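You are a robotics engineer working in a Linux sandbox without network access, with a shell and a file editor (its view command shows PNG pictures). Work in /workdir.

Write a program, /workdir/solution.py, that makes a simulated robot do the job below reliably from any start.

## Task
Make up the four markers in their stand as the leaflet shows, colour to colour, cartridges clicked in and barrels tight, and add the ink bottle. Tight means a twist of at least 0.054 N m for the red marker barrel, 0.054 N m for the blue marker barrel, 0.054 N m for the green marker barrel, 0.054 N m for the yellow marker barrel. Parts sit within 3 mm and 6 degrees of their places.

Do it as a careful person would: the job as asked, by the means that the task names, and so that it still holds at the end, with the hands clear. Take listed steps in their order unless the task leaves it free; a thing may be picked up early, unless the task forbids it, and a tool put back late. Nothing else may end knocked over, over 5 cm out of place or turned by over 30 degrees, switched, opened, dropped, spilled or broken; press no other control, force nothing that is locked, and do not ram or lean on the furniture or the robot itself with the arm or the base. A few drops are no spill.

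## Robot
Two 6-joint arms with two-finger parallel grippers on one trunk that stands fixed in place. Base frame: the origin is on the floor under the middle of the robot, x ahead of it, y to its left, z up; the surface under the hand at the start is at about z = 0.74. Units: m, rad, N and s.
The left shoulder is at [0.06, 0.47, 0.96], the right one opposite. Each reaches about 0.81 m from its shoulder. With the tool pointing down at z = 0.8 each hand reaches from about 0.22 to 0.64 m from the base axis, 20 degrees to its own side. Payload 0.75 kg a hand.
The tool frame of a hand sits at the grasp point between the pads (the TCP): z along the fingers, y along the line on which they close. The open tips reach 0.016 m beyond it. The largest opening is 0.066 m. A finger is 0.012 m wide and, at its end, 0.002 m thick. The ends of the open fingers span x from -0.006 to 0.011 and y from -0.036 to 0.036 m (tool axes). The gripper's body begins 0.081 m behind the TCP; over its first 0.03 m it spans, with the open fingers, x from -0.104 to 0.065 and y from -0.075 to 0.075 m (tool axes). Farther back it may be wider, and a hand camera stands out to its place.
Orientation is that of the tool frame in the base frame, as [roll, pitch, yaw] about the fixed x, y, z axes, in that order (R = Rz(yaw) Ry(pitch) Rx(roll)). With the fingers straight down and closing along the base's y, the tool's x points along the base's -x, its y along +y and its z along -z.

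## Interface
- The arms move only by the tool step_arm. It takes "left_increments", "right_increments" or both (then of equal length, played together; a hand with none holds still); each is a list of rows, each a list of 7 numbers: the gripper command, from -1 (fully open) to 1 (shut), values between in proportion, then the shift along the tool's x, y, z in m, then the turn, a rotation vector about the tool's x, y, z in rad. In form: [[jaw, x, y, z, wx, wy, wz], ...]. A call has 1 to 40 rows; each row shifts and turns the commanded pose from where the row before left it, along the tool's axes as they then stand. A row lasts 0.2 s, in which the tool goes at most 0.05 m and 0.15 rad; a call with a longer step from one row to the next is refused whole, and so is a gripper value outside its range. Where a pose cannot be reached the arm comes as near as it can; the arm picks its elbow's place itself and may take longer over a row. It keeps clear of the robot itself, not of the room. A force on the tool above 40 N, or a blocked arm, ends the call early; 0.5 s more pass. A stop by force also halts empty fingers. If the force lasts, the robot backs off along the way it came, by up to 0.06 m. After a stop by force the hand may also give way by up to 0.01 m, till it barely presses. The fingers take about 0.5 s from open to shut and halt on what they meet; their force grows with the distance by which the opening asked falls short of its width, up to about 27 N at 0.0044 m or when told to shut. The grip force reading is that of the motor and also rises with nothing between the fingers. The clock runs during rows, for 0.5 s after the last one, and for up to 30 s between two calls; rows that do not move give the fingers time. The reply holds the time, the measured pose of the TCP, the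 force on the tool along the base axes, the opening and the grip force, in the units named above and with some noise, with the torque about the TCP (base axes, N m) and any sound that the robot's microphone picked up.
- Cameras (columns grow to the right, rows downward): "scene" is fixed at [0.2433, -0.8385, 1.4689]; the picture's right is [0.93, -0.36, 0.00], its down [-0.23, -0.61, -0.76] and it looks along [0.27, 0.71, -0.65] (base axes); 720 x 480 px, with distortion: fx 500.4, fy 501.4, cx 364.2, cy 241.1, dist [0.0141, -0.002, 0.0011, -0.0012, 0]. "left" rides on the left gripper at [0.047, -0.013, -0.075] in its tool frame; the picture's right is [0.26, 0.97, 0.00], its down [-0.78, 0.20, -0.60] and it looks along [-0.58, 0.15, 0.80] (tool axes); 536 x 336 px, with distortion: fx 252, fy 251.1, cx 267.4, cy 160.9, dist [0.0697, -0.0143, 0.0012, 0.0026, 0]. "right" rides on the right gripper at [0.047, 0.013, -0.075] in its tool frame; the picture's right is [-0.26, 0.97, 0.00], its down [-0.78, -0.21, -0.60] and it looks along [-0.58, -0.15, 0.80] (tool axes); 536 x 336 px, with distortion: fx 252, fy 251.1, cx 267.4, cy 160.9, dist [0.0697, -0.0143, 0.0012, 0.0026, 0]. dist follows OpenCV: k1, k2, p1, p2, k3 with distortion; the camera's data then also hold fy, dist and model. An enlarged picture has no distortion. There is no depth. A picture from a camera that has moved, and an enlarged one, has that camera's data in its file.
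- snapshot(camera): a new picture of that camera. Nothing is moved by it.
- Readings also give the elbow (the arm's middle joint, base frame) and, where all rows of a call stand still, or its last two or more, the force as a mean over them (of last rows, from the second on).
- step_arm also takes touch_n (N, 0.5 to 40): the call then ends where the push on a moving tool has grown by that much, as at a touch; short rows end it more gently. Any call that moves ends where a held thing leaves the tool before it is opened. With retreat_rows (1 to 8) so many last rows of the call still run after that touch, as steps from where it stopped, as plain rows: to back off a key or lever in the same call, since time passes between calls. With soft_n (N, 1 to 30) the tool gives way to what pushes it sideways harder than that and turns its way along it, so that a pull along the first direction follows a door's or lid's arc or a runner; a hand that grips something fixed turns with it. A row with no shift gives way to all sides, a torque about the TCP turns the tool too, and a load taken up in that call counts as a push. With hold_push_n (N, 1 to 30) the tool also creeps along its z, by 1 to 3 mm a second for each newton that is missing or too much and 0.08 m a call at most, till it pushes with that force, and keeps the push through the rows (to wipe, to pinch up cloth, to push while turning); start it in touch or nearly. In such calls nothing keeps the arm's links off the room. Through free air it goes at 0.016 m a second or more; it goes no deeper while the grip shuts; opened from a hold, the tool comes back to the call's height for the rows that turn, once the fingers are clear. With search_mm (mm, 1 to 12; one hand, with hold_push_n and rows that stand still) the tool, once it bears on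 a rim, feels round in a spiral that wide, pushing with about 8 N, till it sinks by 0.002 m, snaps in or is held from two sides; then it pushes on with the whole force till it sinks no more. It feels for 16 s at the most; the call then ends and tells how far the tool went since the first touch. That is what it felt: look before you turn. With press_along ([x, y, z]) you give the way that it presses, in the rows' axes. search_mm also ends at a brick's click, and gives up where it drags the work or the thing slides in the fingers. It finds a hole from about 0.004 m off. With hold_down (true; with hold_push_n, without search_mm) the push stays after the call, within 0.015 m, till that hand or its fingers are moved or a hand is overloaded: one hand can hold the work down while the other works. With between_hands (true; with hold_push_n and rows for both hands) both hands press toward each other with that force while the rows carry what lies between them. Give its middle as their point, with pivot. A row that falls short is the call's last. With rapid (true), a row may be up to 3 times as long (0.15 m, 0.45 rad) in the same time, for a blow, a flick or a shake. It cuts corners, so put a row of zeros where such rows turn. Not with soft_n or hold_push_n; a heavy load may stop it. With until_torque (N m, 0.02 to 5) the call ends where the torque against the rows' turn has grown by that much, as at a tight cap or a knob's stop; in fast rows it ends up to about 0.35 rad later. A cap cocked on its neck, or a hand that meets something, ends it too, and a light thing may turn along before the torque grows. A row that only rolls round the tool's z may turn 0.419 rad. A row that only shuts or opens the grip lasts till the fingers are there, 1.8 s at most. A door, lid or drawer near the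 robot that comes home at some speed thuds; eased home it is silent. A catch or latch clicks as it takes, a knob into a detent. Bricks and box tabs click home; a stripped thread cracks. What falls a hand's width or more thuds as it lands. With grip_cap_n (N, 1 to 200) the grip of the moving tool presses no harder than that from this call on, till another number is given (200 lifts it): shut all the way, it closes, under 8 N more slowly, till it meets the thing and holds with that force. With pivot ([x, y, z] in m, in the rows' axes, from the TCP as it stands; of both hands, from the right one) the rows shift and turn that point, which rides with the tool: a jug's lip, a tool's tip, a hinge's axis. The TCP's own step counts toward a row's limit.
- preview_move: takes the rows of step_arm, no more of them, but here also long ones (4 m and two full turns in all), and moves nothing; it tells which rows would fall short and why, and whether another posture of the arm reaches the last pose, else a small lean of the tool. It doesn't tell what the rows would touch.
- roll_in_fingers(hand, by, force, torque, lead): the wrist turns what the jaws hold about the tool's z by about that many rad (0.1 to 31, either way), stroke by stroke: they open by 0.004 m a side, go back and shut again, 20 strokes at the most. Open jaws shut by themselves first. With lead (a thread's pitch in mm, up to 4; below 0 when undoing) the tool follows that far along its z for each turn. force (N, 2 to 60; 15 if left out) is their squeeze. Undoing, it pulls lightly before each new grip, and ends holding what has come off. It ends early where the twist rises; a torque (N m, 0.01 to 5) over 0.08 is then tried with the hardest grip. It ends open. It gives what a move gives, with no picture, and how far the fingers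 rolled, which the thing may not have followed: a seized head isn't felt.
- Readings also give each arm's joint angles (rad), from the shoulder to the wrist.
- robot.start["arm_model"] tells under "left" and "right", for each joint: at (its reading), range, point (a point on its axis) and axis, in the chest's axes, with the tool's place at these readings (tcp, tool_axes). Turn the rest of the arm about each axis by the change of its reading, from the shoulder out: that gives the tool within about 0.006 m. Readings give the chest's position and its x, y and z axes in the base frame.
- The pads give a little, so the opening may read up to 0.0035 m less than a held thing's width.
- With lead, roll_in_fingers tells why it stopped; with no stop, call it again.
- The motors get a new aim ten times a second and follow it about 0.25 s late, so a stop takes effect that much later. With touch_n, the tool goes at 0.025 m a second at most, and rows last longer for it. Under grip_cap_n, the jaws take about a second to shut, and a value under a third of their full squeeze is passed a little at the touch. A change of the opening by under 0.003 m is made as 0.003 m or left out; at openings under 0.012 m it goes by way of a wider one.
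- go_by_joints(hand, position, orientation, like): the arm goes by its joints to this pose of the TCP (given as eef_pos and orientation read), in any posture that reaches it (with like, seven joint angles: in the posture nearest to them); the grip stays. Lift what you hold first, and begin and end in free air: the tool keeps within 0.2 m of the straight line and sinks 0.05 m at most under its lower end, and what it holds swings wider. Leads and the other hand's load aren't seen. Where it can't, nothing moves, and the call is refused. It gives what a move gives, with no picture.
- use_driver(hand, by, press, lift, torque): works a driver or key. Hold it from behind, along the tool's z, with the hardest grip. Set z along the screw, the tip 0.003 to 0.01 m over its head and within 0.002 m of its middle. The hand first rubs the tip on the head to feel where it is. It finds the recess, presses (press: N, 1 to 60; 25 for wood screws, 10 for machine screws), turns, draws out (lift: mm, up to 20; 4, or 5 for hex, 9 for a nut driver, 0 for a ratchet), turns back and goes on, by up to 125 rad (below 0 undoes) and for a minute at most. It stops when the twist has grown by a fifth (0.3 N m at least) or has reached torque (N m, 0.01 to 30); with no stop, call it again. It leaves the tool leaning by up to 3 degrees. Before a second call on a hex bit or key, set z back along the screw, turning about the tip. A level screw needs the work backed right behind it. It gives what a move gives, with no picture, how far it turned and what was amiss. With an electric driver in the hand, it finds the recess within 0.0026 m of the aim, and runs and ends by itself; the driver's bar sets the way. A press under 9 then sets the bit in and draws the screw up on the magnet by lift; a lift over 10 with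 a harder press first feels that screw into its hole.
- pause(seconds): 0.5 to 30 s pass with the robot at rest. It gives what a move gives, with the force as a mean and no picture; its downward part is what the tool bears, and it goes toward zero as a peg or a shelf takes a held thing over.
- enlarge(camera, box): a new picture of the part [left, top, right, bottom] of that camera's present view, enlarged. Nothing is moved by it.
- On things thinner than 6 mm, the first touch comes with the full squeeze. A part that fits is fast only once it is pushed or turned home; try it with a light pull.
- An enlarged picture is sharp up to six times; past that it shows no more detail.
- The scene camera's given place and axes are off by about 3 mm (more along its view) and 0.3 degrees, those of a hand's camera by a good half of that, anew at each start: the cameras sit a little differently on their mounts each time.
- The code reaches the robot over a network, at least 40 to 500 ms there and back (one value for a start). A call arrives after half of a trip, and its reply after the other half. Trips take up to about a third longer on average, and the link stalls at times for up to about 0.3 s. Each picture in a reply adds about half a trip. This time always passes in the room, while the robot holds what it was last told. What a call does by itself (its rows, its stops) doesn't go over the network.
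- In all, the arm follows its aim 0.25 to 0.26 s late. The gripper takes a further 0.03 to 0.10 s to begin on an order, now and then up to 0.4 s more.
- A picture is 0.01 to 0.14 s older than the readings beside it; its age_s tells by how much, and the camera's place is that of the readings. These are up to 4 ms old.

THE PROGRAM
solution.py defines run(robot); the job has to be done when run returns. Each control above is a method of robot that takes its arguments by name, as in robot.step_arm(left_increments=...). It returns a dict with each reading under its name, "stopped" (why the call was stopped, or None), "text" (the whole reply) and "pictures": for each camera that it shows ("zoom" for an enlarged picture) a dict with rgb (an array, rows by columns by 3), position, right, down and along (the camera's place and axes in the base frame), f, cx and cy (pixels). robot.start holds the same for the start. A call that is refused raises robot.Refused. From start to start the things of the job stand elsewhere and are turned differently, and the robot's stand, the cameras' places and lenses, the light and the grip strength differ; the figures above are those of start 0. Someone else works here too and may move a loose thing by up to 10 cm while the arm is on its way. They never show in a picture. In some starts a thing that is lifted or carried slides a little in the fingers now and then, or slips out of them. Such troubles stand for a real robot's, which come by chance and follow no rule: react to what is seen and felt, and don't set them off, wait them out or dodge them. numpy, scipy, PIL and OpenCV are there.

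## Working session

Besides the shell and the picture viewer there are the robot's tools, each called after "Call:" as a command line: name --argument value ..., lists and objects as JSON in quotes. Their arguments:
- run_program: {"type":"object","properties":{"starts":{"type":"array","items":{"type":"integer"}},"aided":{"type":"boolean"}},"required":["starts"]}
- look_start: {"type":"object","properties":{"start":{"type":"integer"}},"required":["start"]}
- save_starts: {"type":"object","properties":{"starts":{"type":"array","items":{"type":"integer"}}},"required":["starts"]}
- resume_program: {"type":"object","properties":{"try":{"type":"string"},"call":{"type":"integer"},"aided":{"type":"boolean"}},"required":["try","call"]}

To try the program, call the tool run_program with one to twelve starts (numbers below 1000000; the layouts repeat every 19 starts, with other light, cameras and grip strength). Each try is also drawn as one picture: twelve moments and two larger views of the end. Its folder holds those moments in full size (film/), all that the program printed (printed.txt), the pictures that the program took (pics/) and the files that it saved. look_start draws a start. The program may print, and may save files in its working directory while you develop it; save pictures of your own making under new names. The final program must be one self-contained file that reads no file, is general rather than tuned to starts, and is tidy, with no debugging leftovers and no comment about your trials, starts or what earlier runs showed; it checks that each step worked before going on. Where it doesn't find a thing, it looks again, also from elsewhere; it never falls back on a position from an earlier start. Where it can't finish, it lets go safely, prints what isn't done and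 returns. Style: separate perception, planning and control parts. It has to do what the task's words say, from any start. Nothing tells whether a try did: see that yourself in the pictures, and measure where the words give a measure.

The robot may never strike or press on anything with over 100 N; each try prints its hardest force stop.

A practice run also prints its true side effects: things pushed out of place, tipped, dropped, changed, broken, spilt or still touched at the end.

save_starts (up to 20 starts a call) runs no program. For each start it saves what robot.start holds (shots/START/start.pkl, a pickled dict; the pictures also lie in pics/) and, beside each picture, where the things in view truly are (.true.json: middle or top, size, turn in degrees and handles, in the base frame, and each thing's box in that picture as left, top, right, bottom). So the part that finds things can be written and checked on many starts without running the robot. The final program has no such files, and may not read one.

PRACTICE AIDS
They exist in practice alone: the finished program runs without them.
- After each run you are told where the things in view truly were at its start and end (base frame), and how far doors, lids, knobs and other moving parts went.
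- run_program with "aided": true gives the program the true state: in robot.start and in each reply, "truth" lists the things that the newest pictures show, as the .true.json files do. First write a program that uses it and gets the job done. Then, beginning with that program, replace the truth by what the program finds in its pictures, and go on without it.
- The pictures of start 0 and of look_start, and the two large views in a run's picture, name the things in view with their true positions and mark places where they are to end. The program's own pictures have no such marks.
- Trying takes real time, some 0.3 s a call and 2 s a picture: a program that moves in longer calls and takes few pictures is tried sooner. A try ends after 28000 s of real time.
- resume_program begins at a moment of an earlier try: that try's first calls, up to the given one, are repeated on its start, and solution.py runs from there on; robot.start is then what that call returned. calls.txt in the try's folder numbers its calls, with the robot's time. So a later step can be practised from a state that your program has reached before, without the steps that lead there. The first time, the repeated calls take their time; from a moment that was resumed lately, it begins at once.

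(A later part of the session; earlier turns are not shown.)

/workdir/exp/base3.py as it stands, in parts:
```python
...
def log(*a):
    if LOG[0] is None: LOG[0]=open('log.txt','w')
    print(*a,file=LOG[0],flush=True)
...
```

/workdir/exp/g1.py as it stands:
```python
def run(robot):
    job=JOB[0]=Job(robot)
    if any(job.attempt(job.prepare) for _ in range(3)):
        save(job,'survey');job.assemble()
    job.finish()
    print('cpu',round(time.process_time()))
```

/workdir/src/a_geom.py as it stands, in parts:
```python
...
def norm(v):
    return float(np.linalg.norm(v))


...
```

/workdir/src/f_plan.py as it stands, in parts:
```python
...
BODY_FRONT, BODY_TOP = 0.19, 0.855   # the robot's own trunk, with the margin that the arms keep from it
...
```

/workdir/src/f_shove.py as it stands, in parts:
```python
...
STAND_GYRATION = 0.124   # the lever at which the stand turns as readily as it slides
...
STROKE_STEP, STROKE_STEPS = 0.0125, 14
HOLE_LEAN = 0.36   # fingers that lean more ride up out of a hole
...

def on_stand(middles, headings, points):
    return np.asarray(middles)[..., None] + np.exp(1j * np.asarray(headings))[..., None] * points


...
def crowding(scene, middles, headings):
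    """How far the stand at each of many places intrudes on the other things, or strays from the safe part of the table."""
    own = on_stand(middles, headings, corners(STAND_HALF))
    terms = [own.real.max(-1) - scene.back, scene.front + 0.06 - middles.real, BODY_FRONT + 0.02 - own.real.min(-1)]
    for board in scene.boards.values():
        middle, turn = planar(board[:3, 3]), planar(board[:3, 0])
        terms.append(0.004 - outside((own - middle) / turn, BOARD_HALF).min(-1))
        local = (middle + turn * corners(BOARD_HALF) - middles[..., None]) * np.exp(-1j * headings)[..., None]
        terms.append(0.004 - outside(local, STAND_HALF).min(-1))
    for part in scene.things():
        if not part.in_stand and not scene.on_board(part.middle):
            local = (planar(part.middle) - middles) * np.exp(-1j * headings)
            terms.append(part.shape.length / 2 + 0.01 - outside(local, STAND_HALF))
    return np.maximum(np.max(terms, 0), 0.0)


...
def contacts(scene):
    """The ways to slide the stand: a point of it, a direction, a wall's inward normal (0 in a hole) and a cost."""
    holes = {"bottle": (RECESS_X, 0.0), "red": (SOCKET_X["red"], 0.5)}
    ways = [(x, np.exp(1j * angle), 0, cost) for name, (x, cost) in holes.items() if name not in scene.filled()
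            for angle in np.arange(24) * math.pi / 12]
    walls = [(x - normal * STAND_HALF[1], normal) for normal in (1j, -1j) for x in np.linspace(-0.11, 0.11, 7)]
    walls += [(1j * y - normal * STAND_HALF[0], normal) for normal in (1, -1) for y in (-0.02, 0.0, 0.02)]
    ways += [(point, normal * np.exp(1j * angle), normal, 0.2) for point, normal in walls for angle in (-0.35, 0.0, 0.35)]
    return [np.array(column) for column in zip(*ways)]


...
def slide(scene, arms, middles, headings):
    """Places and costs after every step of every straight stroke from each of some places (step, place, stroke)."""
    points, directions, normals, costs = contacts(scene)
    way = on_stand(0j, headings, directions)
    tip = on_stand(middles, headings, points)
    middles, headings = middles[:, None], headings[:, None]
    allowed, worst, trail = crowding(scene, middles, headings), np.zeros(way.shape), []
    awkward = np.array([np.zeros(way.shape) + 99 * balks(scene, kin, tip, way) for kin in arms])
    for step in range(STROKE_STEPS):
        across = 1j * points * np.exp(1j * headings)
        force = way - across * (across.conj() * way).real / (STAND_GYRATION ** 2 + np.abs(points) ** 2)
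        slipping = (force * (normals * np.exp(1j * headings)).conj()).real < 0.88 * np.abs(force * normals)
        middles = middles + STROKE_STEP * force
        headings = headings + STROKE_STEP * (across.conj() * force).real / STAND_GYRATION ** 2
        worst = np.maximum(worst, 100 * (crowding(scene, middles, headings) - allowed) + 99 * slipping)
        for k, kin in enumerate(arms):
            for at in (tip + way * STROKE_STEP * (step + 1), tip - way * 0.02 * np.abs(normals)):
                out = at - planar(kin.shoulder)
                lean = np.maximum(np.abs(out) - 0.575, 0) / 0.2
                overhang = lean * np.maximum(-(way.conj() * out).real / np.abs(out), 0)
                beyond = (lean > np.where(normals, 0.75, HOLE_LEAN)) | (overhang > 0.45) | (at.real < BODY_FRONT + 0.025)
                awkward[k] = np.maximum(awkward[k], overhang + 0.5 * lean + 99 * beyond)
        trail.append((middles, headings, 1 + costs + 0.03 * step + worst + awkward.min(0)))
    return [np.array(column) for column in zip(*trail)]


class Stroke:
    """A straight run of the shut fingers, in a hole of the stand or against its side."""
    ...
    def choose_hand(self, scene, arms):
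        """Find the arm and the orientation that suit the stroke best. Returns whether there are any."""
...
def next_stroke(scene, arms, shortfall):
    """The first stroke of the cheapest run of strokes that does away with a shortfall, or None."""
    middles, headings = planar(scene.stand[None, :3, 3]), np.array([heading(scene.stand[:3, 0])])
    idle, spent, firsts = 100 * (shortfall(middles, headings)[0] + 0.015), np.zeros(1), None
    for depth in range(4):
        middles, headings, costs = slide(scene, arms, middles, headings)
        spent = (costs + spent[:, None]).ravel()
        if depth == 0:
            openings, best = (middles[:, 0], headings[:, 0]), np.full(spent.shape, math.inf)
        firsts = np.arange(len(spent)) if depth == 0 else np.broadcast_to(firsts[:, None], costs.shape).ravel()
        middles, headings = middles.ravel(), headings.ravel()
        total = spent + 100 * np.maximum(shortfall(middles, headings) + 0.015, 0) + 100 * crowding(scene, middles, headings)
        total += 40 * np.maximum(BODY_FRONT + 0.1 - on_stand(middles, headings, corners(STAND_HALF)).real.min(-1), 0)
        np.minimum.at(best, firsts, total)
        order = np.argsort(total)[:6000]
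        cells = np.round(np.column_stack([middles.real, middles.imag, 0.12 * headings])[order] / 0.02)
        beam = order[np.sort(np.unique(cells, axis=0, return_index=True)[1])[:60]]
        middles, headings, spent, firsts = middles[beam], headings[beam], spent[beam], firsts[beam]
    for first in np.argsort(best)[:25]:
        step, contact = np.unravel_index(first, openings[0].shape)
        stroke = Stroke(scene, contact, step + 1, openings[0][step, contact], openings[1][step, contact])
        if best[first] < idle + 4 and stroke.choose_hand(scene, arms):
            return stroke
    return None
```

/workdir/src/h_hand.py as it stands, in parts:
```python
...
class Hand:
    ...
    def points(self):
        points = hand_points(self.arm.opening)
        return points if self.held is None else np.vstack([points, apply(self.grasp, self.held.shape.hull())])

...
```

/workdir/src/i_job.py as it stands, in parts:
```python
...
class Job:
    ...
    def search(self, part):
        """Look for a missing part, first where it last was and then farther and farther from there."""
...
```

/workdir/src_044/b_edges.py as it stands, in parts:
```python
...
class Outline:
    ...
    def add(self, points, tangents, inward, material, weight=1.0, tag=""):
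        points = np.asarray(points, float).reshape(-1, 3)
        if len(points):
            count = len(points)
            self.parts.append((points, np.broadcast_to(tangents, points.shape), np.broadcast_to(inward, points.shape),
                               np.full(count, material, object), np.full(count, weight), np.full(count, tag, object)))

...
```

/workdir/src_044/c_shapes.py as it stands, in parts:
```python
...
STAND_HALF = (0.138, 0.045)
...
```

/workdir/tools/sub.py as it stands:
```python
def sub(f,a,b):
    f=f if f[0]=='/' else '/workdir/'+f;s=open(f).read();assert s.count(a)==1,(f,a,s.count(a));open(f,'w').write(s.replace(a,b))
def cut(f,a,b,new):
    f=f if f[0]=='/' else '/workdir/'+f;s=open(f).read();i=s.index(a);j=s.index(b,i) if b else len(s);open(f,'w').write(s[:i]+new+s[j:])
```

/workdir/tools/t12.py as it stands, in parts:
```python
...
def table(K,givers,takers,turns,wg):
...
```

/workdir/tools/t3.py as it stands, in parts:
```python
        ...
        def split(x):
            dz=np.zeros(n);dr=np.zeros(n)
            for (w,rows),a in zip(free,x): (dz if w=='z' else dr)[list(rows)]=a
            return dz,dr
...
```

```bash
cd /workdir; for d in runs/045_start* runs/044_start*; do echo == $d; grep -E " front | stroke |locate.*\(\(\[" $d/log.txt | awk '/stroke/{s=$0; print; next} /front/{print} /locate/{if(s!=""){print; s=""}}' | sed -E 's/locate v[0-9]+ //' | cut -c1-170; done; grep -n "STAND_HALF *=" src/*.py; grep -n "def stand_outline" -A28 src/c_shapes.py
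```

```text
== runs/045_start13
  62 front 0.29600000000000015 0.7338140284019099
62 stroke R recess [-0.122 -0.027  0.   ] lean 20 to [ 0.4209 -0.08   -0.9748]
  91 ([6.8, 1.2, -0.3, 1.0, -0.2, -3.7], 0.99, 404) (([0.429, -0.083, 0.76], -59.0, 0), array([ 0.4257, -0.0849, -1.0388]))
995 stroke R recess [0.096 0.027 0.   ] lean 20 to [ 0.492  -0.0823 -0.6759]
  1019 ([3.3, -4.6, -0.8, 1.9, 0.0, -0.0], 0.98, 311) (([0.496, -0.086, 0.76], -39.0, 0), array([ 0.4917, -0.0879, -0.6767]))
== runs/045_start15
  61 front 0.24800000000000014 0.6986806601747448
61 stroke R side [ 0.    0.07 -0.02] [-0.174  0.019  0.   ] lean 30 to [ 0.3852 -0.1117 -1.6787]
  94 ([-8.3, -4.4, -1.2, 2.1, -0.3, -7.4], 0.98, 356) (([0.38, -0.099, 0.76], -102.0, 0), array([ 0.3817, -0.1029, -1.807 ]))
94 stroke R recess [-0.017 -0.018  0.   ] lean 0 to [ 0.3695 -0.1223 -1.8557]
  110 ([-0.5, -2.1, -0.3, 0.8, -0.8, -1.2], 0.99, 410) (([0.366, -0.117, 0.76], -106.0, 0), array([ 0.3676, -0.1213, -1.876 ]))
1038 stroke R side [-0.   -0.07 -0.02] [0.137 0.006 0.   ] lean 20 to [ 0.5009 -0.1209 -2.0154]
  1066 ([64.1, -20.6, 0.7, 0.5, 0.1, -30.5], 0.97, 251) (([0.454, -0.167, 0.76], -144.0, 0), array([ 0.4548, -0.1699, -2.5479]))
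1066 stroke R recess [ 0.157 -0.077  0.   ] lean 10 to [ 0.5575 -0.2036 -1.8804]
  1097 ([6.2, -10.2, 0.7, 2.4, 0.4, 2.8], 0.99, 332) (([0.544, -0.203, 0.76], -103.0, 0), array([ 0.5459, -0.2064, -1.8319]))
1097 stroke R recess [0.016 0.06  0.   ] lean 20 to [ 0.562  -0.146  -1.8319]
  1118 ([3.6, -3.6, 0.3, 0.6, 0.3, -0.3], 0.99, 315) (([0.556, -0.145, 0.76], -104.0, 0), array([ 0.5576, -0.1486, -1.8366]))
== runs/045_start16
  59 front 0.24800000000000014 0.6780424870868793
59 stroke R side [ 0.   -0.07 -0.02] [-0.148 -0.027  0.   ] lean 30 to [ 0.3712 -0.0636  1.2416]
  89 ([26.5, 2.5, 0.7, 1.2, 0.3, -10.0], 0.98, 393) (([0.379, -0.042, 0.76], 61.0, 0), array([ 0.3775, -0.0377,  1.0667]))
89 stroke R red [ 0.026 -0.043  0.   ] lean 10 to [ 0.3878 -0.0732  1.2318]
  106 ([-3.1, 3.9, 0.1, 0.4, 0.3, 1.8], 0.99, 388) (([0.385, -0.079, 0.76], 72.0, 0), array([ 0.3831, -0.0748,  1.2639]))
1075 stroke R side [-0.04  0.07 -0.02] [0.137 0.006 0.   ] lean 20 to [ 0.5164 -0.0599  1.4305]
  1103 ([-42.8, -2.9, -0.7, 0.1, -0.3, -8.1], 0.74, 212) (([0.514, -0.108, 0.76], 74.0, 0), array([ 0.5132, -0.1027,  1.2899]))
1103 stroke R side [-0.16  0.02 -0.02] [0.014 0.048 0.   ] lean 20 to [ 0.531  -0.0565  1.259 ]
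  1122 ([-0.4, 1.0, 0.7, 1.0, 0.8, 0.3], 0.58, 186) (([0.531, -0.062, 0.76], 73.0, 0), array([ 0.53  , -0.0565,  1.2648]))
== runs/045_start18
  60 front 0.2040000000000001 0.6328442213761161
60 stroke L recess [-0.099 -0.053  0.   ] lean 20 to [ 0.4576 -0.0755  1.6314]
  88 ([10.0, 1.3, 1.0, 1.5, 0.3, 4.8], 0.98, 416) (([0.451, -0.067, 0.76], 98.0, 0), array([ 0.4557, -0.0655,  1.7148]))
88 stroke R side [-0.07 -0.07 -0.02] [-0.099 -0.014  0.   ] lean 10 to [ 0.3821 -0.0646  1.369 ]
  114 ([-6.3, -2.3, 0.6, 1.1, 0.3, -6.4], 0.98, 380) (([0.378, -0.072, 0.76], 72.0, 0), array([ 0.383 , -0.0712,  1.2578]))
1007 stroke R side [-0.16  0.02 -0.02] [0.012 0.036 0.   ] lean 30 to [ 0.3984 -0.0364  1.2326]
  1025 ([-3.4, 3.5, 1.7, 0.1, 0.5, -0.7], 0.92, 274) (([0.389, -0.039, 0.76], 70.0, 0), array([ 0.394 , -0.0385,  1.2204]))
1025 stroke R side [-0.04  0.07 -0.02] [ 0.125 -0.     0.   ] lean 20 to [ 0.5156 -0.0306  1.3698]
  1052 ([-35.7, -10.2, -0.1, -1.4, -0.4, 1.5], 0.83, 289) (([0.513, -0.069, 0.76], 79.0, 0), array([ 0.5185, -0.0676,  1.396 ]))
1052 stroke R side [-0.16  0.   -0.02] [0.019 0.032 0.   ] lean 30 to [ 0.5299 -0.034   1.45  ]
  1070 ([-2.8, 5.5, 0.5, 3.6, -0.1, -2.4], 0.97, 312) (([0.519, -0.037, 0.76], 80.0, 0), array([ 0.5241, -0.0361,  1.4073]))
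== runs/045_start3
  61 front 0.2520000000000001 0.6933381348123218
61 stroke R red [-0.038 -0.05   0.   ] lean 0 to [ 0.4364 -0.1221  0.513 ]
  81 ([1.8, -0.1, 0.7, 0.8, 0.4, 0.7], 1.0, 369) (([0.434, -0.12, 0.76], 30.0, 0), array([ 0.438 , -0.1213,  0.5252]))
1090 stroke R side [-0.16 -0.02 -0.02] [0.024 0.029 0.   ] lean 40 to [ 0.4662 -0.0967  0.4924]
  1108 ([-0.9, 3.6, 1.3, 0.4, 0.7, 2.5], 0.99, 275) (([0.46, -0.091, 0.76], 31.0, 0), array([ 0.4637, -0.0939,  0.5369]))
== runs/045_start5
  60 front 0.29600000000000015 0.730986019780894
60 stroke R recess [-0.029 -0.069  0.   ] lean 0 to [ 0.4995 -0.0813 -2.5587]
  82 ([-0.7, -0.4, 0.5, 1.3, 0.0, 1.7], 0.99, 403) (([0.5, -0.076, 0.76], -144.0, 0), array([ 0.4998, -0.0806, -2.529 ]))
82 stroke R recess [-0.102 -0.072  0.   ] lean 0 to [ 0.3975 -0.1525 -2.529 ]
  108 ([0.4, 0.6, 0.1, 2.1, 0.1, -0.8], 1.0, 407) (([0.398, -0.149, 0.76], -145.0, 0), array([ 0.3975, -0.1532, -2.5423]))
915 stroke R recess [0.114 0.133 0.   ] lean 20 to [ 0.5229 -0.0434 -2.7891]
  929 ([151.4, 57.2, 1.0, -0.9, 0.2, 14.1], 0.85, 126) (([0.402, -0.146, 0.76], -145.0, 0), array([ 0.4006, -0.1493, -2.5438]))
929 stroke R recess [0.021 0.111 0.   ] lean 10 to [ 0.4377 -0.0731 -2.9031]
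  944 ([48.9, 59.0, -1.0, 0.8, 0.5, 18.8], 0.96, 254) (([0.405, -0.138, 0.76], -147.0, 0), array([ 0.404 , -0.142 , -2.5749]))
944 stroke R recess [-0.015  0.048  0.   ] lean 10 to [ 0.3988 -0.1125 -2.7702]
  965 ([5.1, 1.5, -0.1, 1.3, 0.3, -1.8], 0.98, 318) (([0.395, -0.112, 0.76], -160.0, 0), array([ 0.3946, -0.1157, -2.8009]))
965 stroke R side [ 0.16  0.02 -0.02] [0.153 0.054 0.   ] lean 0 to [ 0.5386 -0.0463 -2.6744]
  997 ([-10.0, 7.2, 0.2, 0.0, -0.6, -2.0], 0.67, 228) (([0.55, -0.043, 0.76], -155.0, 0), array([ 0.5508, -0.0482, -2.7092]))
== runs/045_start6
  60 front 0.29200000000000015 0.7253924892607346
60 stroke R red [-0.175  0.001  0.   ] lean 10 to [ 0.3588 -0.042   0.3935]
  94 ([0.3, -6.8, -1.3, 2.3, -0.8, -2.9], 0.96, 430) (([0.364, -0.044, 0.759], 20.0, 1), array([ 0.3616, -0.0482,  0.3424]))
94 stroke R recess [ 0.064 -0.093  0.   ] lean 20 to [ 0.4186 -0.0991 -0.059 ]
  122 ([-15.1, 10.4, 0.3, 1.4, 0.3, -0.3], 0.97, 340) (([0.407, -0.084, 0.759], -3.0, 1), array([ 0.4041, -0.0878, -0.0646]))
1026 stroke R side [ 0.   -0.07 -0.02] [0.07  0.161 0.   ] lean 40 to [0.4644 0.0713 0.1298]
  1057 ([-65.1, -2.9, -0.5, 1.0, -0.9, 2.2], 0.99, 238) (([0.402, 0.064, 0.759], 10.0, 1), array([0.4002, 0.06  , 0.1685]))
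1057 stroke L side [-0.04  0.07 -0.02] [ 0.017 -0.099  0.   ] lean 40 to [ 0.4243 -0.0284  0.3847]
  1083 ([-33.5, 2.2, -0.0, -1.0, -1.0, -5.5], 0.78, 256) (([0.395, -0.035, 0.759], 17.0, 1), array([ 0.3925, -0.039 ,  0.2891]))
1083 stroke L side [-0.04  0.07 -0.02] [ 0.015 -0.02   0.   ] lean 20 to [ 0.4082 -0.0578  0.3149]
  1097 ([-9.2, 22.5, -0.2, 0.0, -0.3, -1.7], 0.95, 336) (([0.395, -0.035, 0.759], 17.0, 1), array([ 0.3925, -0.0392,  0.2853]))
== runs/045_start8
  60 front 0.24800000000000014 0.7004400201212602
60 stroke L red [-0.086 -0.019  0.   ] lean 10 to [ 0.4189 -0.063  -0.7772]
  83 ([-1.4, 6.8, 1.6, 0.7, 0.4, 1.8], 0.95, 338) (([0.422, -0.052, 0.76], -42.0, 0), array([ 0.4227, -0.0572, -0.745 ]))
1087 stroke L side [-0.16  0.   -0.02] [ 0.058 -0.024  0.   ] lean 30 to [ 0.4715 -0.0903 -0.8365]
  1110 ([0.8, -10.7, 1.0, 1.0, 0.2, 2.1], 0.96, 333) (([0.464, -0.093, 0.76], -45.0, 0), array([ 0.4641, -0.0981, -0.7994]))
1110 stroke R side [-0.04 -0.07 -0.02] [0.016 0.034 0.   ] lean 20 to [ 0.4807 -0.0702 -0.9011]
  1129 ([9.9, -3.0, 0.5, 1.0, 0.3, -5.5], 0.99, 338) (([0.484, -0.075, 0.76], -57.0, 0), array([ 0.4845, -0.0798, -0.9967]))
== runs/044_start0
  59 front 0.30000000000000016 0.7682860050221461
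59 stroke L red [-0.137 -0.014  0.   ] lean 20 to [ 0.4385 -0.073  -0.5384]
  85 ([87.3, 41.1, -0.9, 0.5, -0.0, -20.2], 1.0, 305) (([0.531, -0.085, 0.76], -52.0, 0), array([ 0.5345, -0.0825, -0.8908]))
85 stroke L red [-0.123 -0.019  0.   ] lean 20 to [ 0.4368 -0.0728 -0.5144]
  110 ([-2.1, 7.6, 0.0, 1.7, -0.1, 2.1], 0.98, 382) (([0.435, -0.066, 0.76], -28.0, 0), array([ 0.4387, -0.0651, -0.4776]))
== runs/044_start1
  60 front 0.30400000000000016 0.7326294329921288
60 stroke L side [ 0.04  0.07 -0.02] [-0.037 -0.171  0.   ] lean 30 to [ 0.4459 -0.1053 -0.0907]
  92 ([43.0, 2.2, -1.4, -0.2, 0.0, 4.7], 0.99, 388) (([0.484, -0.11, 0.76], -1.0, 0), array([ 0.4889, -0.107 , -0.0086]))
92 stroke R recess [-0.06   0.017  0.   ] lean 20 to [ 0.4288 -0.0979  0.0623]
  114 ([-2.1, 0.8, 1.3, 1.2, 0.6, -0.9], 0.99, 384) (([0.422, -0.099, 0.76], 2.0, 0), array([ 0.4267, -0.0972,  0.0458]))
== runs/044_start10
  61 front 0.24400000000000013 0.673973366478904
61 stroke L recess [-0.099 -0.011  0.   ] lean 10 to [ 0.3391 -0.0361  1.5226]
  85 ([11.4, -2.9, -0.5, -0.3, -0.1, 4.7], 1.0, 421) (([0.346, -0.025, 0.76], 92.0, 0), array([ 0.3425, -0.0249,  1.6038]))
== runs/044_start11
  60 front 0.24800000000000014 0.6766023404155173
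60 stroke R side [-0.    0.07 -0.02] [-0.162  0.002  0.   ] lean 30 to [ 0.3923 -0.0381 -2.1034]
  95 ([-67.6, 18.4, 1.1, 1.2, -2.0, -30.9], 0.99, 304) (([0.44, 0.016, 0.76], -151.0, 0), array([ 0.4426,  0.0108, -2.6432]))
95 stroke R recess [-0.085 -0.139  0.   ] lean 20 to [ 0.3426 -0.1063 -2.3941]
  126 ([1.9, -0.3, 0.5, 0.5, -0.0, -0.4], 0.99, 396) (([0.34, -0.104, 0.76], -137.0, 0), array([ 0.3411, -0.1074, -2.4019]))
== runs/044_start12
  60 front 0.24000000000000013 0.6845802371252538
60 stroke R red [-0.174  0.021  0.   ] lean 10 to [ 0.4724 -0.1724  1.0338]
  94 ([-2.4, -10.1, 0.4, 0.1, 0.1, -5.3], 0.99, 419) (([0.488, -0.177, 0.76], 55.0, 0), array([ 0.4799, -0.1797,  0.941 ]))
94 stroke R red [-0.079  0.097  0.   ] lean 10 to [ 0.4347 -0.1204  0.4501]
  119 ([0.8, -6.7, 0.9, 2.4, 0.0, -3.4], 0.98, 348) (([0.447, -0.123, 0.76], 23.0, 0), array([ 0.4384, -0.1261,  0.3904]))
== runs/044_start2
  63 front 0.13600000000000004 0.6479459691012186
63 stroke L red [ 0.011 -0.074  0.   ] lean 10 to [ 0.4314 -0.0618 -0.7294]
  78 ([-46.5, 24.6, 0.4, 1.8, -0.3, -8.7], 0.99, 291) (([0.419, -0.011, 0.76], -50.0, 0), array([ 0.4132, -0.0125, -0.8818]))
78 stroke L red [ 0.01  -0.062  0.   ] lean 10 to [ 0.4338 -0.0646 -0.7469]
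  93 ([-36.1, 17.6, 0.2, 1.3, -0.2, -6.6], 0.99, 318) (([0.425, -0.025, 0.76], -49.0, 0), array([ 0.4192, -0.0272, -0.8627]))
93 stroke L red [-0.003 -0.037  0.   ] lean 10 to [ 0.4246 -0.0569 -0.7537]
  108 ([-15.7, 12.7, 1.4, 0.4, 0.4, -5.0], 0.99, 355) (([0.427, -0.035, 0.76], -48.0, 0), array([ 0.4219, -0.0369, -0.8407]))
108 stroke L side [-0.16  0.02 -0.02] [ 0.014 -0.035  0.   ] lean 20 to [ 0.4396 -0.0692 -0.8084]
  127 ([4.5, 2.9, 1.5, -0.3, 0.5, -2.1], 0.98, 423) (([0.45, -0.07, 0.76], -48.0, 0), array([ 0.4448, -0.0705, -0.8447]))
== runs/044_start4
  60 front 0.24800000000000014 0.6885599216503235
60 stroke R recess [-0.09  0.12  0.  ] lean 10 to [ 0.3807 -0.056   2.6537]
  91 ([-0.5, 8.1, 0.8, 0.8, -0.5, -3.2], 0.98, 407) (([0.376, -0.061, 0.76], 149.0, 0), array([ 0.3773, -0.0634,  2.5987]))
== runs/044_start7
  61 front 0.30400000000000016 0.7297466967842552
61 stroke R red [-0.175 -0.01   0.   ] lean 0 to [ 0.3668 -0.1844  0.9774]
  93 ([-0.6, -8.1, -0.7, -0.3, -0.3, -3.7], 0.97, 394) (([0.367, -0.194, 0.76], 52.0, 0), array([ 0.3732, -0.1894,  0.9128]))
93 stroke R side [-0.16 -0.   -0.02] [0.03  0.095 0.   ] lean 10 to [ 0.4202 -0.109   0.7509]
  109 ([-85.6, -25.6, 0.2, 1.2, -0.4, 8.6], 0.98, 441) (([0.369, -0.191, 0.76], 51.0, 0), array([ 0.375 , -0.1861,  0.9009]))
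109 stroke R side [-0.16  0.02 -0.02] [0.031 0.095 0.   ] lean 20 to [ 0.4253 -0.1154  0.6803]
  124 ([-74.2, -21.4, 0.2, 1.3, -0.3, 10.6], 0.98, 434) (([0.375, -0.184, 0.76], 49.0, 0), array([ 0.3811, -0.1787,  0.8649]))
124 stroke R side [-0.16  0.   -0.02] [0.03  0.082 0.   ] lean 10 to [ 0.4254 -0.1099  0.7266]
  138 ([-75.4, -21.1, 0.0, 1.4, -0.4, 7.4], 0.97, 429) (([0.377, -0.181, 0.76], 48.0, 0), array([ 0.383 , -0.1757,  0.8557]))
138 stroke R side [-0.16  0.02 -0.02] [0.031 0.082 0.   ] lean 10 to [ 0.4298 -0.1153  0.6668]
  154 ([-49.2, -14.4, -0.0, 1.5, -0.2, 7.7], 0.98, 433) (([0.394, -0.162, 0.76], 45.0, 0), array([ 0.4   , -0.157 ,  0.8003]))
154 stroke R side [-0.16  0.02 -0.02] [0.026 0.057 0.   ] lean 10 to [ 0.4357 -0.1148  0.671 ]
  168 ([-53.2, -10.1, -0.5, -0.6, -0.6, 7.0], 0.98, 424) (([0.394, -0.161, 0.76], 45.0, 0), array([ 0.4004, -0.1557,  0.7929]))
168 stroke R red [0.013 0.048 0.   ] lean 10 to [ 0.4205 -0.1154  0.6872]
  182 ([-40.1, -17.6, 0.2, -1.1, -0.3, 5.8], 0.97, 332) (([0.394, -0.16, 0.76], 44.0, 0), array([ 0.4006, -0.1545,  0.7888]))
182 stroke R recess [0.032 0.019 0.   ] lean 20 to [ 0.4303 -0.1328  0.7519]
  197 ([-22.7, 2.4, -0.9, -0.9, -0.3, 1.3], 0.98, 423) (([0.406, -0.152, 0.76], 44.0, 0), array([ 0.4121, -0.1466,  0.7749]))
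218 stroke R red [-0.009  0.036  0.   ] lean 10 to [ 0.4116 -0.1201  0.6434]
  232 ([-10.1, -14.1, 0.1, -0.4, -0.1, 5.9], 0.98, 368) (([0.406, -0.143, 0.76], 42.0, 0), array([ 0.412 , -0.1375,  0.7463]))
232 stroke R side [-0.   -0.07 -0.02] [-0.01   0.023  0.   ] lean 10 to [ 0.4016 -0.1151  0.7688]
  249 ([-3.3, 0.3, -1.1, -0.9, -0.1, 2.8], 0.99, 432) (([0.393, -0.122, 0.76], 46.0, 0), array([ 0.399 , -0.1172,  0.8171]))
src/c_shapes.py:6:STAND_HALF = (0.138, 0.045)
14:def stand_outline(eye, filled=()):
15-    """The stand, origin in the middle of its top, x from the red socket to the bottle's recess."""
16-    outline = Outline()
17-    for colour, x in SOCKET_X.items():
18-        centre = np.array([x, LABEL_Y, 0.0002])
19-        for sign in (-1, 1):
20-            middle = centre + sign * EY * LABEL_HALF[1]
21-            outline.add_line(middle - EX * 0.013, middle + EX * 0.013, -sign * EY, colour, 0.002, tag=f"label y{sign}")
22-            middle = centre + sign * EX * LABEL_HALF[0]
23-            outline.add_line(middle - EY * 0.005, middle + EY * 0.005, -sign * EX, colour, 0.001, tag=f"label x{sign}")
24-        if colour not in filled:
25-            for k in range(6):
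26-                out = flat(math.pi / 6 + k * math.pi / 3)
27-                middle, half = np.array([x, 0, -0.0004]) + out * SOCKET_APOTHEM, np.cross(EZ, out) * 0.0035
28-                outline.add_line(middle - half, middle + half, -out, "shade", 0.002, 0.3, tag=f"socket{k}")
29-    if "bottle" not in filled:
30-        out = ring(30)
31-        outline.add([RECESS_X, 0, -0.0004] + out * RECESS_RADIUS, np.cross(EZ, out), -out, "shade", 0.3, tag="recess")
32-    for axis, other, half, length in ((EX, EY, *STAND_HALF), (EY, EX, *STAND_HALF[::-1])):
33-        for sign in (-1, 1):
34-            out, run = sign * axis, other * (length - 0.006)
35-            if eye @ out < half:
36-                middle = out * (half - 0.0005) - EZ * 0.0003
37-                outline.add_line(middle - run, middle + run, -out, "wood", 0.004, tag=f"rim{out[:2]}")
38-            elif eye @ out > half + 0.15 * eye[2]:
39-                middle = out * half - EZ * 0.0345
40-                outline.add_line(middle - run, middle + run, EZ, "wood", 0.006, 0.3, tag=f"foot{out[:2]}")
41-    return outline
42-
```

```bash
cd /workdir; cat > tools/t27.py <<'EOF'
import re,glob,numpy as np,math
def arr(s): return np.array([float(x) for x in s.replace(',',' ').split()])
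D=[]
for f in sorted(glob.glob('runs/04[3-5]_start*/log.txt')):
    cur=None;pend=None;front=0
    for l in open(f):
        if ' front ' in l: front=float(l.split()[2])
        m=re.search(r'calibrated \[([^\]]*)\]',l)
        if m: cur=arr(m.group(1))
        m=re.search(r'stroke . side \[([^\]]*)\] \[([^\]]*)\] lean (\d+) to \[([^\]]*)\]',l)
        if m: pend=(cur,arr(m.group(1)),arr(m.group(2)),int(m.group(3)),arr(m.group(4)))
        elif ' stroke ' in l: pend=None
        m=re.search(r'locate .*array\(\[([^\]]*)\]',l)
        if m:
            cur=arr(m.group(1))
            if pend: D.append((f[5:-8],front,*pend,cur));pend=None
H=(.138,.045)
def sim(c,p,w,mu,rho):
    m=c[0]+1j*c[1];h=c[2]
    if abs(p[0])>.15: n=-np.sign(p[0])+0j;pt=-n*H[0]+1j*p[1]
    else: n=-1j*np.sign(p[1]);pt=-n*H[1]+min(np.linspace(-.11,.11,7),key=lambda x:abs(x-p[0]))
    w=w[0]+1j*w[1];L=abs(w)-.005;w/=abs(w);tip=m+pt*np.exp(1j*h)
    for k in range(50):
        ds=L/50;lever=tip-m;a=1j*lever;N=n*np.exp(1j*h)
        f=w-a*(a.conjugate()*w).real/(rho**2+abs(lever)**2)
        ang=np.angle(f/N)
        if abs(ang)>mu:
            d=N*np.exp(1j*np.sign(ang)*mu);v=d+a*(a.conjugate()*d).real/rho**2
            f=d*(N.conjugate()*w).real/(N.conjugate()*v).real
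        m+=ds*f;h+=ds*(a.conjugate()*f).real/rho**2;tip+=w*ds
    return np.array([m.real,m.imag,h])
def over(c,front): return front-(c[0]-H[0]*abs(math.cos(c[2]))-H[1]*abs(math.sin(c[2])))
G=[d for d in D if over(d[2],d[1])<0.0]
for mu in (0,.05,.1,.15,.2,.3,.5):
  print(mu,[round(np.mean([np.linalg.norm((sim(d[2],d[3],d[4],mu,rho)-d[-1])*[1,1,.12]) for d in G])*1000,1) for rho in (.1,.11,.124,.14)])
for d in D: print(d[0],'over',round(over(d[2],d[1])*1000),d[3],round(np.linalg.norm(d[4])*1000),d[5],'old',((d[6]-d[7])*[1000,1000,57]).round(),'new',((sim(d[2],d[3],d[4],0,.124)-d[7])*[1000,1000,57]).round(),((sim(d[2],d[3],d[4],0.1,.124)-d[7])*[1000,1000,57]).round())
EOF
python3 tools/t27.py; grep -n "BOARD_HALF *[,=]" src/c_shapes.py; cat tools/sim.py | head -40
```

```text
0 [np.float64(18.0), np.float64(18.5), np.float64(19.8), np.float64(21.2)]
0.05 [np.float64(18.0), np.float64(18.1), np.float64(19.1), np.float64(20.5)]
0.1 [np.float64(19.2), np.float64(19.1), np.float64(19.6), np.float64(20.7)]
0.15 [np.float64(20.6), np.float64(20.6), np.float64(21.0), np.float64(21.9)]
0.2 [np.float64(22.1), np.float64(22.2), np.float64(22.8), np.float64(23.7)]
0.3 [np.float64(25.6), np.float64(25.9), np.float64(26.7), np.float64(27.7)]
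0.5 [np.float64(28.6), np.float64(28.8), np.float64(29.4), np.float64(30.2)]
044_start1 over -47 [ 0.04  0.07 -0.02] 175 30 old [-43.   2.  -5.] new [12.  4.  2.] [-5.  3.  1.]
044_start11 over -213 [-0.    0.07 -0.02] 162 30 old [-50. -49.  31.] new [-15.  -1.  28.] [-22. -13.  29.]
044_start2 over -160 [-0.16  0.02 -0.02] 38 20 old [-5.  1.  2.] new [-3. 11. -1.] [-5.  9.  0.]
044_start7 over 51 [-0.16 -0.   -0.02] 100 10 old [45. 77. -9.] new [53. 64. -3.] [48. 68. -6.]
044_start7 over 50 [-0.16  0.02 -0.02] 100 20 old [ 44.  63. -11.] new [49. 53. -7.] [44. 57. -9.]
044_start7 over 47 [-0.16  0.   -0.02] 87 10 old [42. 66. -7.] new [48. 54. -3.] [44. 57. -5.]
044_start7 over 45 [-0.16  0.02 -0.02] 88 10 old [30. 42. -8.] new [33. 33. -4.] [29. 36. -6.]
044_start7 over 32 [-0.16  0.02 -0.02] 63 10 old [35. 41. -7.] new [37. 34. -4.] [34. 37. -6.]
044_start7 over 24 [-0.   -0.07 -0.02] 25 10 old [ 3.  2. -3.] new [ 0. -6. -4.] [ 1. -5. -4.]
045_start15 over -252 [ 0.    0.07 -0.02] 175 30 old [ 4. -9.  7.] new [ 8. -9.  7.] [ 8. -9.  7.]
045_start15 over -35 [-0.   -0.07 -0.02] 137 20 old [46. 49. 30.] new [22.  8. 29.] [27. 18. 30.]
045_start16 over -201 [ 0.   -0.07 -0.02] 150 30 old [ -6. -26.  10.] new [16. 23.  8.] [12. 11.  9.]
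045_start16 over -51 [-0.04  0.07 -0.02] 137 20 old [ 3. 43.  8.] new [-9.  0.  5.] [-6. 12.  6.]
045_start16 over -184 [-0.16  0.02 -0.02] 50 20 old [ 1.  0. -0.] new [-3. -4. -1.] [-1. -5. -0.]
045_start18 over -187 [-0.07 -0.07 -0.02] 100 10 old [-1.  7.  6.] new [3. 7. 8.] [3. 7. 7.]
045_start18 over -94 [-0.16  0.02 -0.02] 38 30 old [4. 2. 1.] new [-0. -2.  0.] [ 2. -3.  1.]
045_start18 over -100 [-0.04  0.07 -0.02] 125 20 old [-3. 37. -1.] new [-16.  -1.  -3.] [-13.  10.  -3.]
045_start18 over -246 [-0.16  0.   -0.02] 37 30 old [6. 2. 2.] new [-0. -2. -0.] [ 2. -2.  1.]
045_start3 over -44 [-0.16 -0.02 -0.02] 38 40 old [ 3. -3. -3.] new [  0. -12.   1.] [-1. -9. -0.]
045_start5 over 47 [ 0.16  0.02 -0.02] 162 0 old [-12.   2.   2.] new [-15.  -5.   3.] [-17.  -0.   2.]
045_start6 over 29 [ 0.   -0.07 -0.02] 176 40 old [64. 11. -2.] new [ 2. -3.  1.] [17.  1. -0.]
045_start6 over 35 [-0.04  0.07 -0.02] 100 40 old [32. 11.  5.] new [31. 14.  5.] [31. 15.  5.]
045_start6 over 45 [-0.04  0.07 -0.02] 25 20 old [ 16. -19.   2.] new [  5. -17.   2.] [  7. -16.   2.]
045_start8 over -43 [-0.16  0.   -0.02] 63 30 old [ 7.  8. -2.] new [-2.  4.  1.] [ 1.  7. -0.]
045_start8 over -88 [-0.04 -0.07 -0.02] 38 20 old [-4. 10.  5.] new [-0. -0.  7.] [-2.  2.  7.]
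139:BOARD_HALF, BOARD_HEIGHT = (0.16, 0.13), 0.008
exec(open('/workdir/tools/dev.py').read())
import time
def layout(s):
    t=truth(s);st=pickle.load(open(f'/workdir/shots/{s}/start.pkl','rb'))
    K={h:Kinematics(st['arm_model'][h],np.array([0,0,.96])) for h in('left','right')}
    sc=Scene();sc.unseen=0;S=t['marker stand'];sc.stand=stand_pose([*S['centre'][:2],np.radians(S['yaw'])])
    b=t['parts board L'];B=sc.boards[1]=pose(rot(EZ*np.radians(b['yaw']+90)),[*b['centre'][:2],BOARD_TOP])
    if 'parts board R' in t: b=t['parts board R'];sc.boards[-1]=pose(rot(EZ*np.radians(b['yaw']+90)),[*b['centre'][:2],BOARD_TOP])
    else:
        c=np.mean([t[f'{c} marker barrel']['centre'] for c in COLOURS if f'{c} marker barrel' in t],0);sc.boards[-1]=pose(p=[c[0]+.06,c[1]-.017,BOARD_TOP])
    sc.add_collars([B@shift(x,y) for x,y in[(-.111,-.083),(-.041,-.084),(-.111,.067),(-.04,.067),(.055,-.089),(.055,-.031),(.055,.027),(.055,.085)]])
    for p in sc.parts.values():
        if p.name in t: sc.rest(p,true_pose(t[p.name],p.shape))
    sc.back=B[0,3]+.16+.075;sc.front=round((B[0,3]-.215)/.05,0)*.05-.01
    return K['left'],K['right'],sc
if __name__=='__main__':
  for s in range(19):
    L,R,sc=layout(s);sc.stand=stand_pose([max(.38,sc.front+.08),-.08,.9]);log=[];t0=time.time()
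    for i in range(10):
        P=[p for p in sc.things() if p.shape is NIB and not p.in_stand]
        if not P: break
        w=best_of((w[0],p) for p in P for w in [best_transfer(L,sc,p)] if w)
        if w: p=w[1];p.T=sc.seat(p);p.in_stand=True;log.append(f'{p.colour} {w[0]:.1f}');continue
        w=best_of((w[0],p,w) for p in P for w in [best_restaging(L,sc,p)] if w)
        if not w: log.append('STUCK');break
        sc.rest(w[1],w[2][3]);log.append(f're-{w[1].colour} op{w[2][2]*1000:.0f}')
    print(s,log,round(time.time()-t0,1))
```

```bash
cd /workdir; cp -r src src_045; python3 - <<'EOF'
exec(open('/workdir/tools/sub.py').read())
f='src/f_shove.py'
sub(f,'''    terms = [own.real.max(-1) - scene.back, scene.front + 0.06 - middles.real, BODY_FRONT + 0.02 - own.real.min(-1)]
''','''    terms = [own.real.max(-1) - scene.back, max(scene.front, BODY_FRONT + 0.02) - own.real.min(-1)]
''')
sub(f,'''    """How far the stand at each of many places intrudes on the other things, or strays from the safe part of the table."""''',
'''    """How far the stand at each of many places intrudes on the other things, or goes over the table's edge."""''')
sub(f,'''        across = 1j * points * np.exp(1j * headings)
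        force = way - across * (across.conj() * way).real / (STAND_GYRATION ** 2 + np.abs(points) ** 2)
        slipping = (force * (normals * np.exp(1j * headings)).conj()).real < 0.88 * np.abs(force * normals)
        middles = middles + STROKE_STEP * force
        headings = headings + STROKE_STEP * (across.conj() * force).real / STAND_GYRATION ** 2
''','''        lever, inward = tip + way * STROKE_STEP * step - middles, normals * np.exp(1j * headings)
        in_hole = way - 1j * lever * cross(lever, way) / (STAND_GYRATION ** 2 + np.abs(lever) ** 2)
        on_wall = inward * (inward.conj() * way).real / (1 + (cross(lever, inward) / STAND_GYRATION) ** 2)   # fingers slide on it
        force = np.where(normals, on_wall, in_hole)
        slipping = (np.abs(cross(inward, way)) > 0.5) | (np.abs(cross(lever, inward)) > wall_ends - 0.015)
        middles = middles + STROKE_STEP * force
        headings = headings + STROKE_STEP * cross(lever, force) / STAND_GYRATION ** 2
''')
sub(f,'''    middles, headings = middles[:, None], headings[:, None]
    allowed,''','''    wall_ends = np.where(normals.real, STAND_HALF[1], STAND_HALF[0])
    middles, headings = middles[:, None], headings[:, None]
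    allowed,''')
sub(f,'''def on_stand(''','''def cross(a, b):
    return (np.conj(a) * b).imag


def on_stand(''')
sub(f,'''for angle in (-0.35, 0.0, 0.35)]''','''for angle in (-0.2, 0.0, 0.2)]''')
EOF
grep -n "def cross\|cross(" src/*.py | grep -v "np.cross" ; tools/b.sh exp/base3.py exp/g1.py; cat tools/b.sh; head -20 tools/dev.py; time python3 tools/t15.py
```

```text
src/f_shove.py:22:def cross(a, b):
src/f_shove.py:105:        in_hole = way - 1j * lever * cross(lever, way) / (STAND_GYRATION ** 2 + np.abs(lever) ** 2)
src/f_shove.py:106:        on_wall = inward * (inward.conj() * way).real / (1 + (cross(lever, inward) / STAND_GYRATION) ** 2)   # fingers slide on it
src/f_shove.py:108:        slipping = (np.abs(cross(inward, way)) > 0.5) | (np.abs(cross(lever, inward)) > wall_ends - 0.015)
src/f_shove.py:110:        headings = headings + STROKE_STEP * cross(lever, force) / STAND_GYRATION ** 2
#!/bin/bash
cd /workdir; cat src/[a-z]_*.py "$@" > solution.py
import sys,pickle,glob,os
sys.path.insert(0,'/workdir/tools')
from pic import load,last,Image
from mont import mont
from truth import truth
import numpy as np
np.set_printoptions(precision=4,suppress=True,linewidth=200)
for _f in sorted(glob.glob('/workdir/src/[a-z]_*.py')): exec(compile(open(_f).read(),_f,'exec'))
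def rpose(r,h): return pose(Rotation.from_euler('xyz',r[h+'_orientation']).as_matrix(),r[h+'_eef_pos'])
def rq(r,h): return np.array(r[h+'_joint angles'])[[0,1,3,4,5,6]]
def draw(view,shape,T,reach=3,scale=1):
    im=cv2.resize(view.rgb.astype(np.uint8),None,fx=scale,fy=scale,interpolation=cv2.INTER_CUBIC)
    m=measure_outline(view,shape,T,reach)
    if m is None: return im
    for p,n,o,q in zip(m['pixels'],m['normals'],m['offsets'],m['quality']):
        c=(0,255,0) if q>.2 and abs(o)<1 else (255,255,0) if q>.2 else (255,0,255)
        x=(p+.5)*scale-.5; cv2.circle(im,(int(round(x[0]*8)),int(round(x[1]*8))),6,c,-1,shift=3)
    return im
def groups(view,shape,T,reach=3,acc=None):
    m=measure_outline(view,shape,T,reach)
0 Rred138/20 || Rrec87/10 Rside75/20 |b| 4.3
1 Lside138/30 Rred62/0 || |b| Rside162/30 Rside25/20 STUCK 38 51.7
2 Lred75/10 || Rrec50/20 |b| 2.6
3 Rred62/0 || |b| Rside50/40 3.0
4 Rrec138/10 || Rrec113/20 |b| 2.5
5 Rrec150/10 Rside175/30 Rrec162/20 Lside100/30 Rrec62/10 || Rside138/30 Rrec162/20 |b| 21.9
6 Rred150/10 Lside75/20 Lside113/40 Rrec25/20 || |b| Rside150/30 Lside37/20 Rside62/30 25.3
7 Rside138/0 Rrec75/20 Rred38/10 || Rside138/30 STUCK 8 |b| STUCK 8 69.4
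8 Lred88/10 || Rrec37/10 Rside50/20 |b| 4.0
9 || |b| 0.0
10 Lrec100/10 || |b| Rside25/30 Lside100/40 11.0
11 Rside37/30 Lred88/20 Rside138/30 || STUCK 179 |b| STUCK 179 60.0
12 Rred162/10 Rside112/10 || Rside125/40 Rside162/40 |b| 11.6
13 Rrec112/20 Lside25/10 || Rrec75/20 Rrec38/20 |b| 8.8
14 Lside138/20 || |b| Rside125/20 4.7
15 Rside175/30 || Rside175/20 |b| 3.1
16 Rside163/30 || |b| Rside138/20 Rside25/20 5.4
17 Lred88/0 Lside88/10 Lside100/30 Rrec25/20 || |b| Rside100/30 Rside62/30 Rside38/30 14.7
18 Lrec100/20 Rside87/20 || |b| Rside63/30 Rside125/20 7.7
real	5m12.335s
user	5m10.917s
sys	0m1.456s
```

View /workdir/v/a.png

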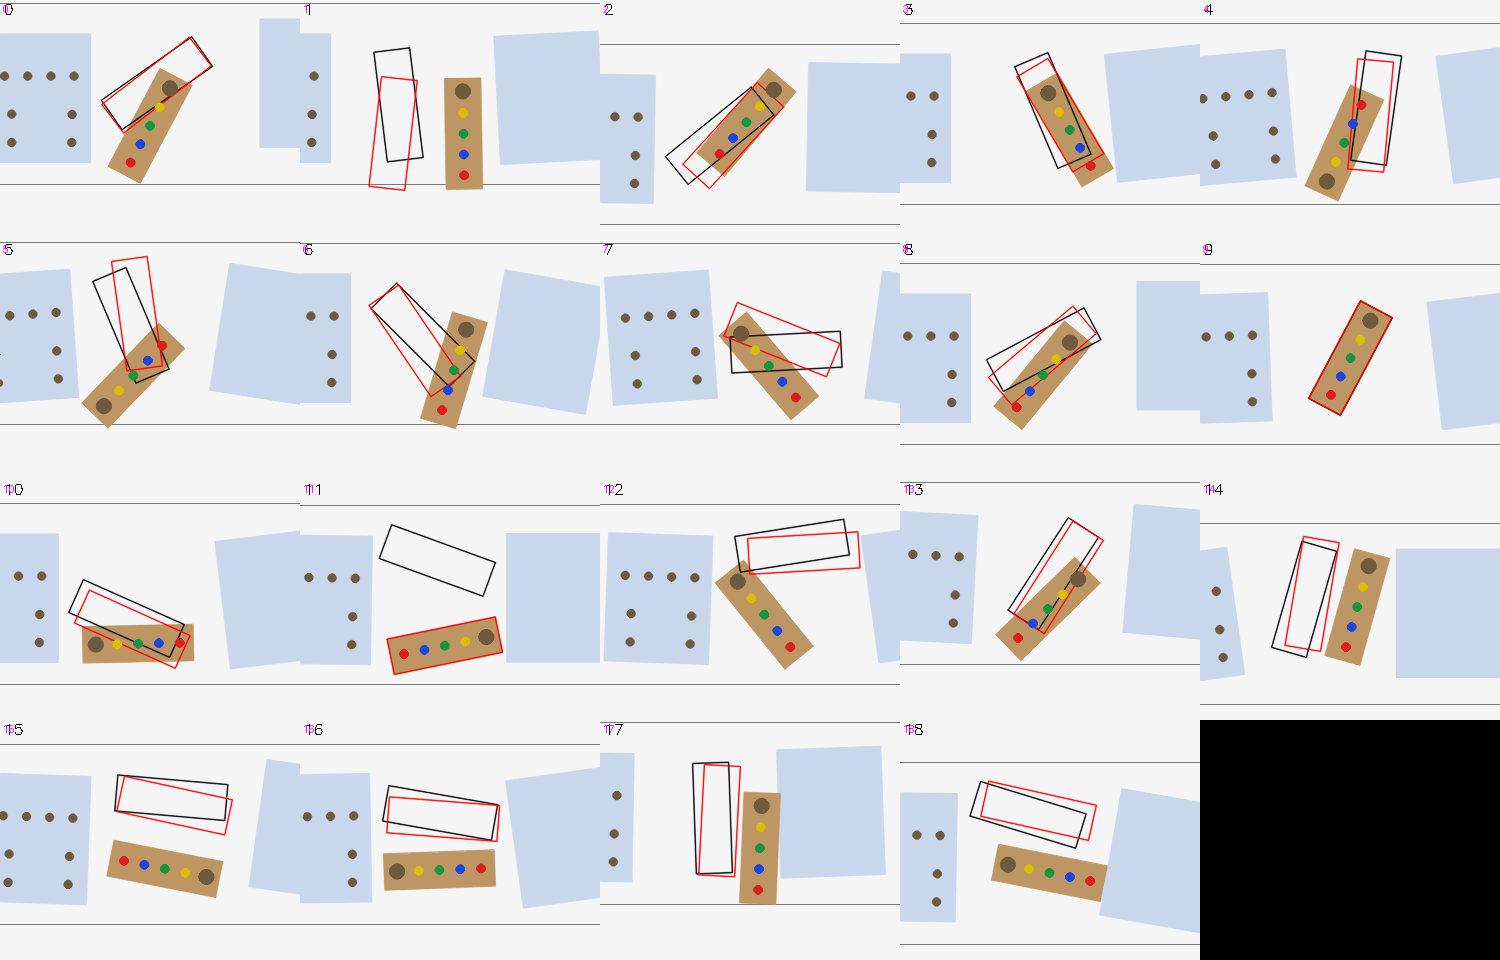

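```bash
cd /workdir; python3 - <<'EOF'
exec(open('/workdir/tools/sub.py').read())
f='src/f_shove.py'
cut(f,'''    for first in np.argsort(best)[:25]:''',None,'''    tried, points = set(), contacts(scene)[0]
    for first in np.argsort(best):
        step, contact = np.unravel_index(first, openings[0].shape)
        stroke = Stroke(scene, contact, step + 1, openings[0][step, contact], openings[1][step, contact])
        sort = (points[contact], stroke.in_hole * contact // 2, step // 5)   # of one sort, only the best is tried
        if best[first] > idle + 4 or len(tried) > 30:
            break
        if sort not in tried and stroke.choose_hand(scene, arms):
            return stroke
        tried.add(sort)
    return None
''')
sub(f,'''                beyond = (lean > np.where(normals, 0.75, HOLE_LEAN)) | (overhang > 0.45) | (at.real < BODY_FRONT + 0.025)
''','''                cramped = np.minimum(at.real - 0.025, (at - 0.075 * way * np.abs(normals)).real) < BODY_FRONT
                beyond = (lean > np.where(normals, 0.75, HOLE_LEAN)) | (overhang > 0.45) | cramped
''')
EOF
(SEED=0 python3 tools/t15.py 1 7 11 5 6 10 17 12 > /tmp/a.txt &  SEED=1 python3 tools/t15.py 1 7 11 5 6 10 17 12 > /tmp/b.txt; wait); cat /tmp/a.txt /tmp/b.txt
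```

```text
1 Lside138/30 Rred75/0 || |b| Rside75/40 Rside138/40 10.9
7 Rside138/0 Rrec75/10 Rred50/10 || Rside175/40 Rside25/30 Rside12/30 Rside13/30 Rside12/30 Rside25/20 Rside13/30 Rside13/30 MANY |b| Rside13/30 Rside13/30 Rside25/30 Rside13/20 Rside25/40 Rside12/30 Rside50/40 Rside13/30 MANY 185.2
11 Rside37/30 Lred88/20 Rside138/30 || Rrec50/20 Rrec75/20 Rside50/20 Lside25/20 Lside175/20 |b| 24.3
5 Rrec150/10 Lside162/30 Rrec125/10 || Rside138/30 Rrec138/20 |b| 11.3
6 Rred150/10 Lside163/40 || |b| Lside100/50 Rside25/40 Rside112/50 Lside50/20 22.3
10 Lrec100/10 || |b| Rside13/30 Rside25/30 Lside25/20 Rside12/30 Lside38/20 Rside13/30 Lside112/40 41.9
17 Lred88/0 Lside62/10 Lside112/20 || |b| Rside100/30 Rside25/20 Lside75/30 Rside100/30 Lside62/50 18.9
12 Rred162/10 Rside100/10 Rside25/10 || Rside112/40 Rside112/30 |b| 11.2
1 Lside138/30 Rred75/0 || |b| Rside62/50 Rside150/30 10.8
7 Rside138/0 Rrec100/20 Rside50/10 || Rside138/20 |b| 10.0
11 Rside37/30 Lred113/20 Rside100/20 || Rside112/30 Lside175/30 |b| 15.9
5 Rrec150/10 Lside100/30 Lrec62/10 Rred150/20 || Lrec38/20 Rside138/40 Rside138/30 Rrec112/20 |b| 17.4
6 Rred150/10 Lside150/30 || |b| Rside175/40 Lside162/20 Rside25/30 11.4
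10 Lrec100/10 || |b| Rside25/30 Lside88/40 10.3
17 Lred88/0 Lside162/20 Rrec12/20 || |b| Rside100/30 Rside75/50 9.3
12 Rred162/10 Rside138/10 || Rside150/40 Rside50/30 Rside100/30 |b| 14.6
```

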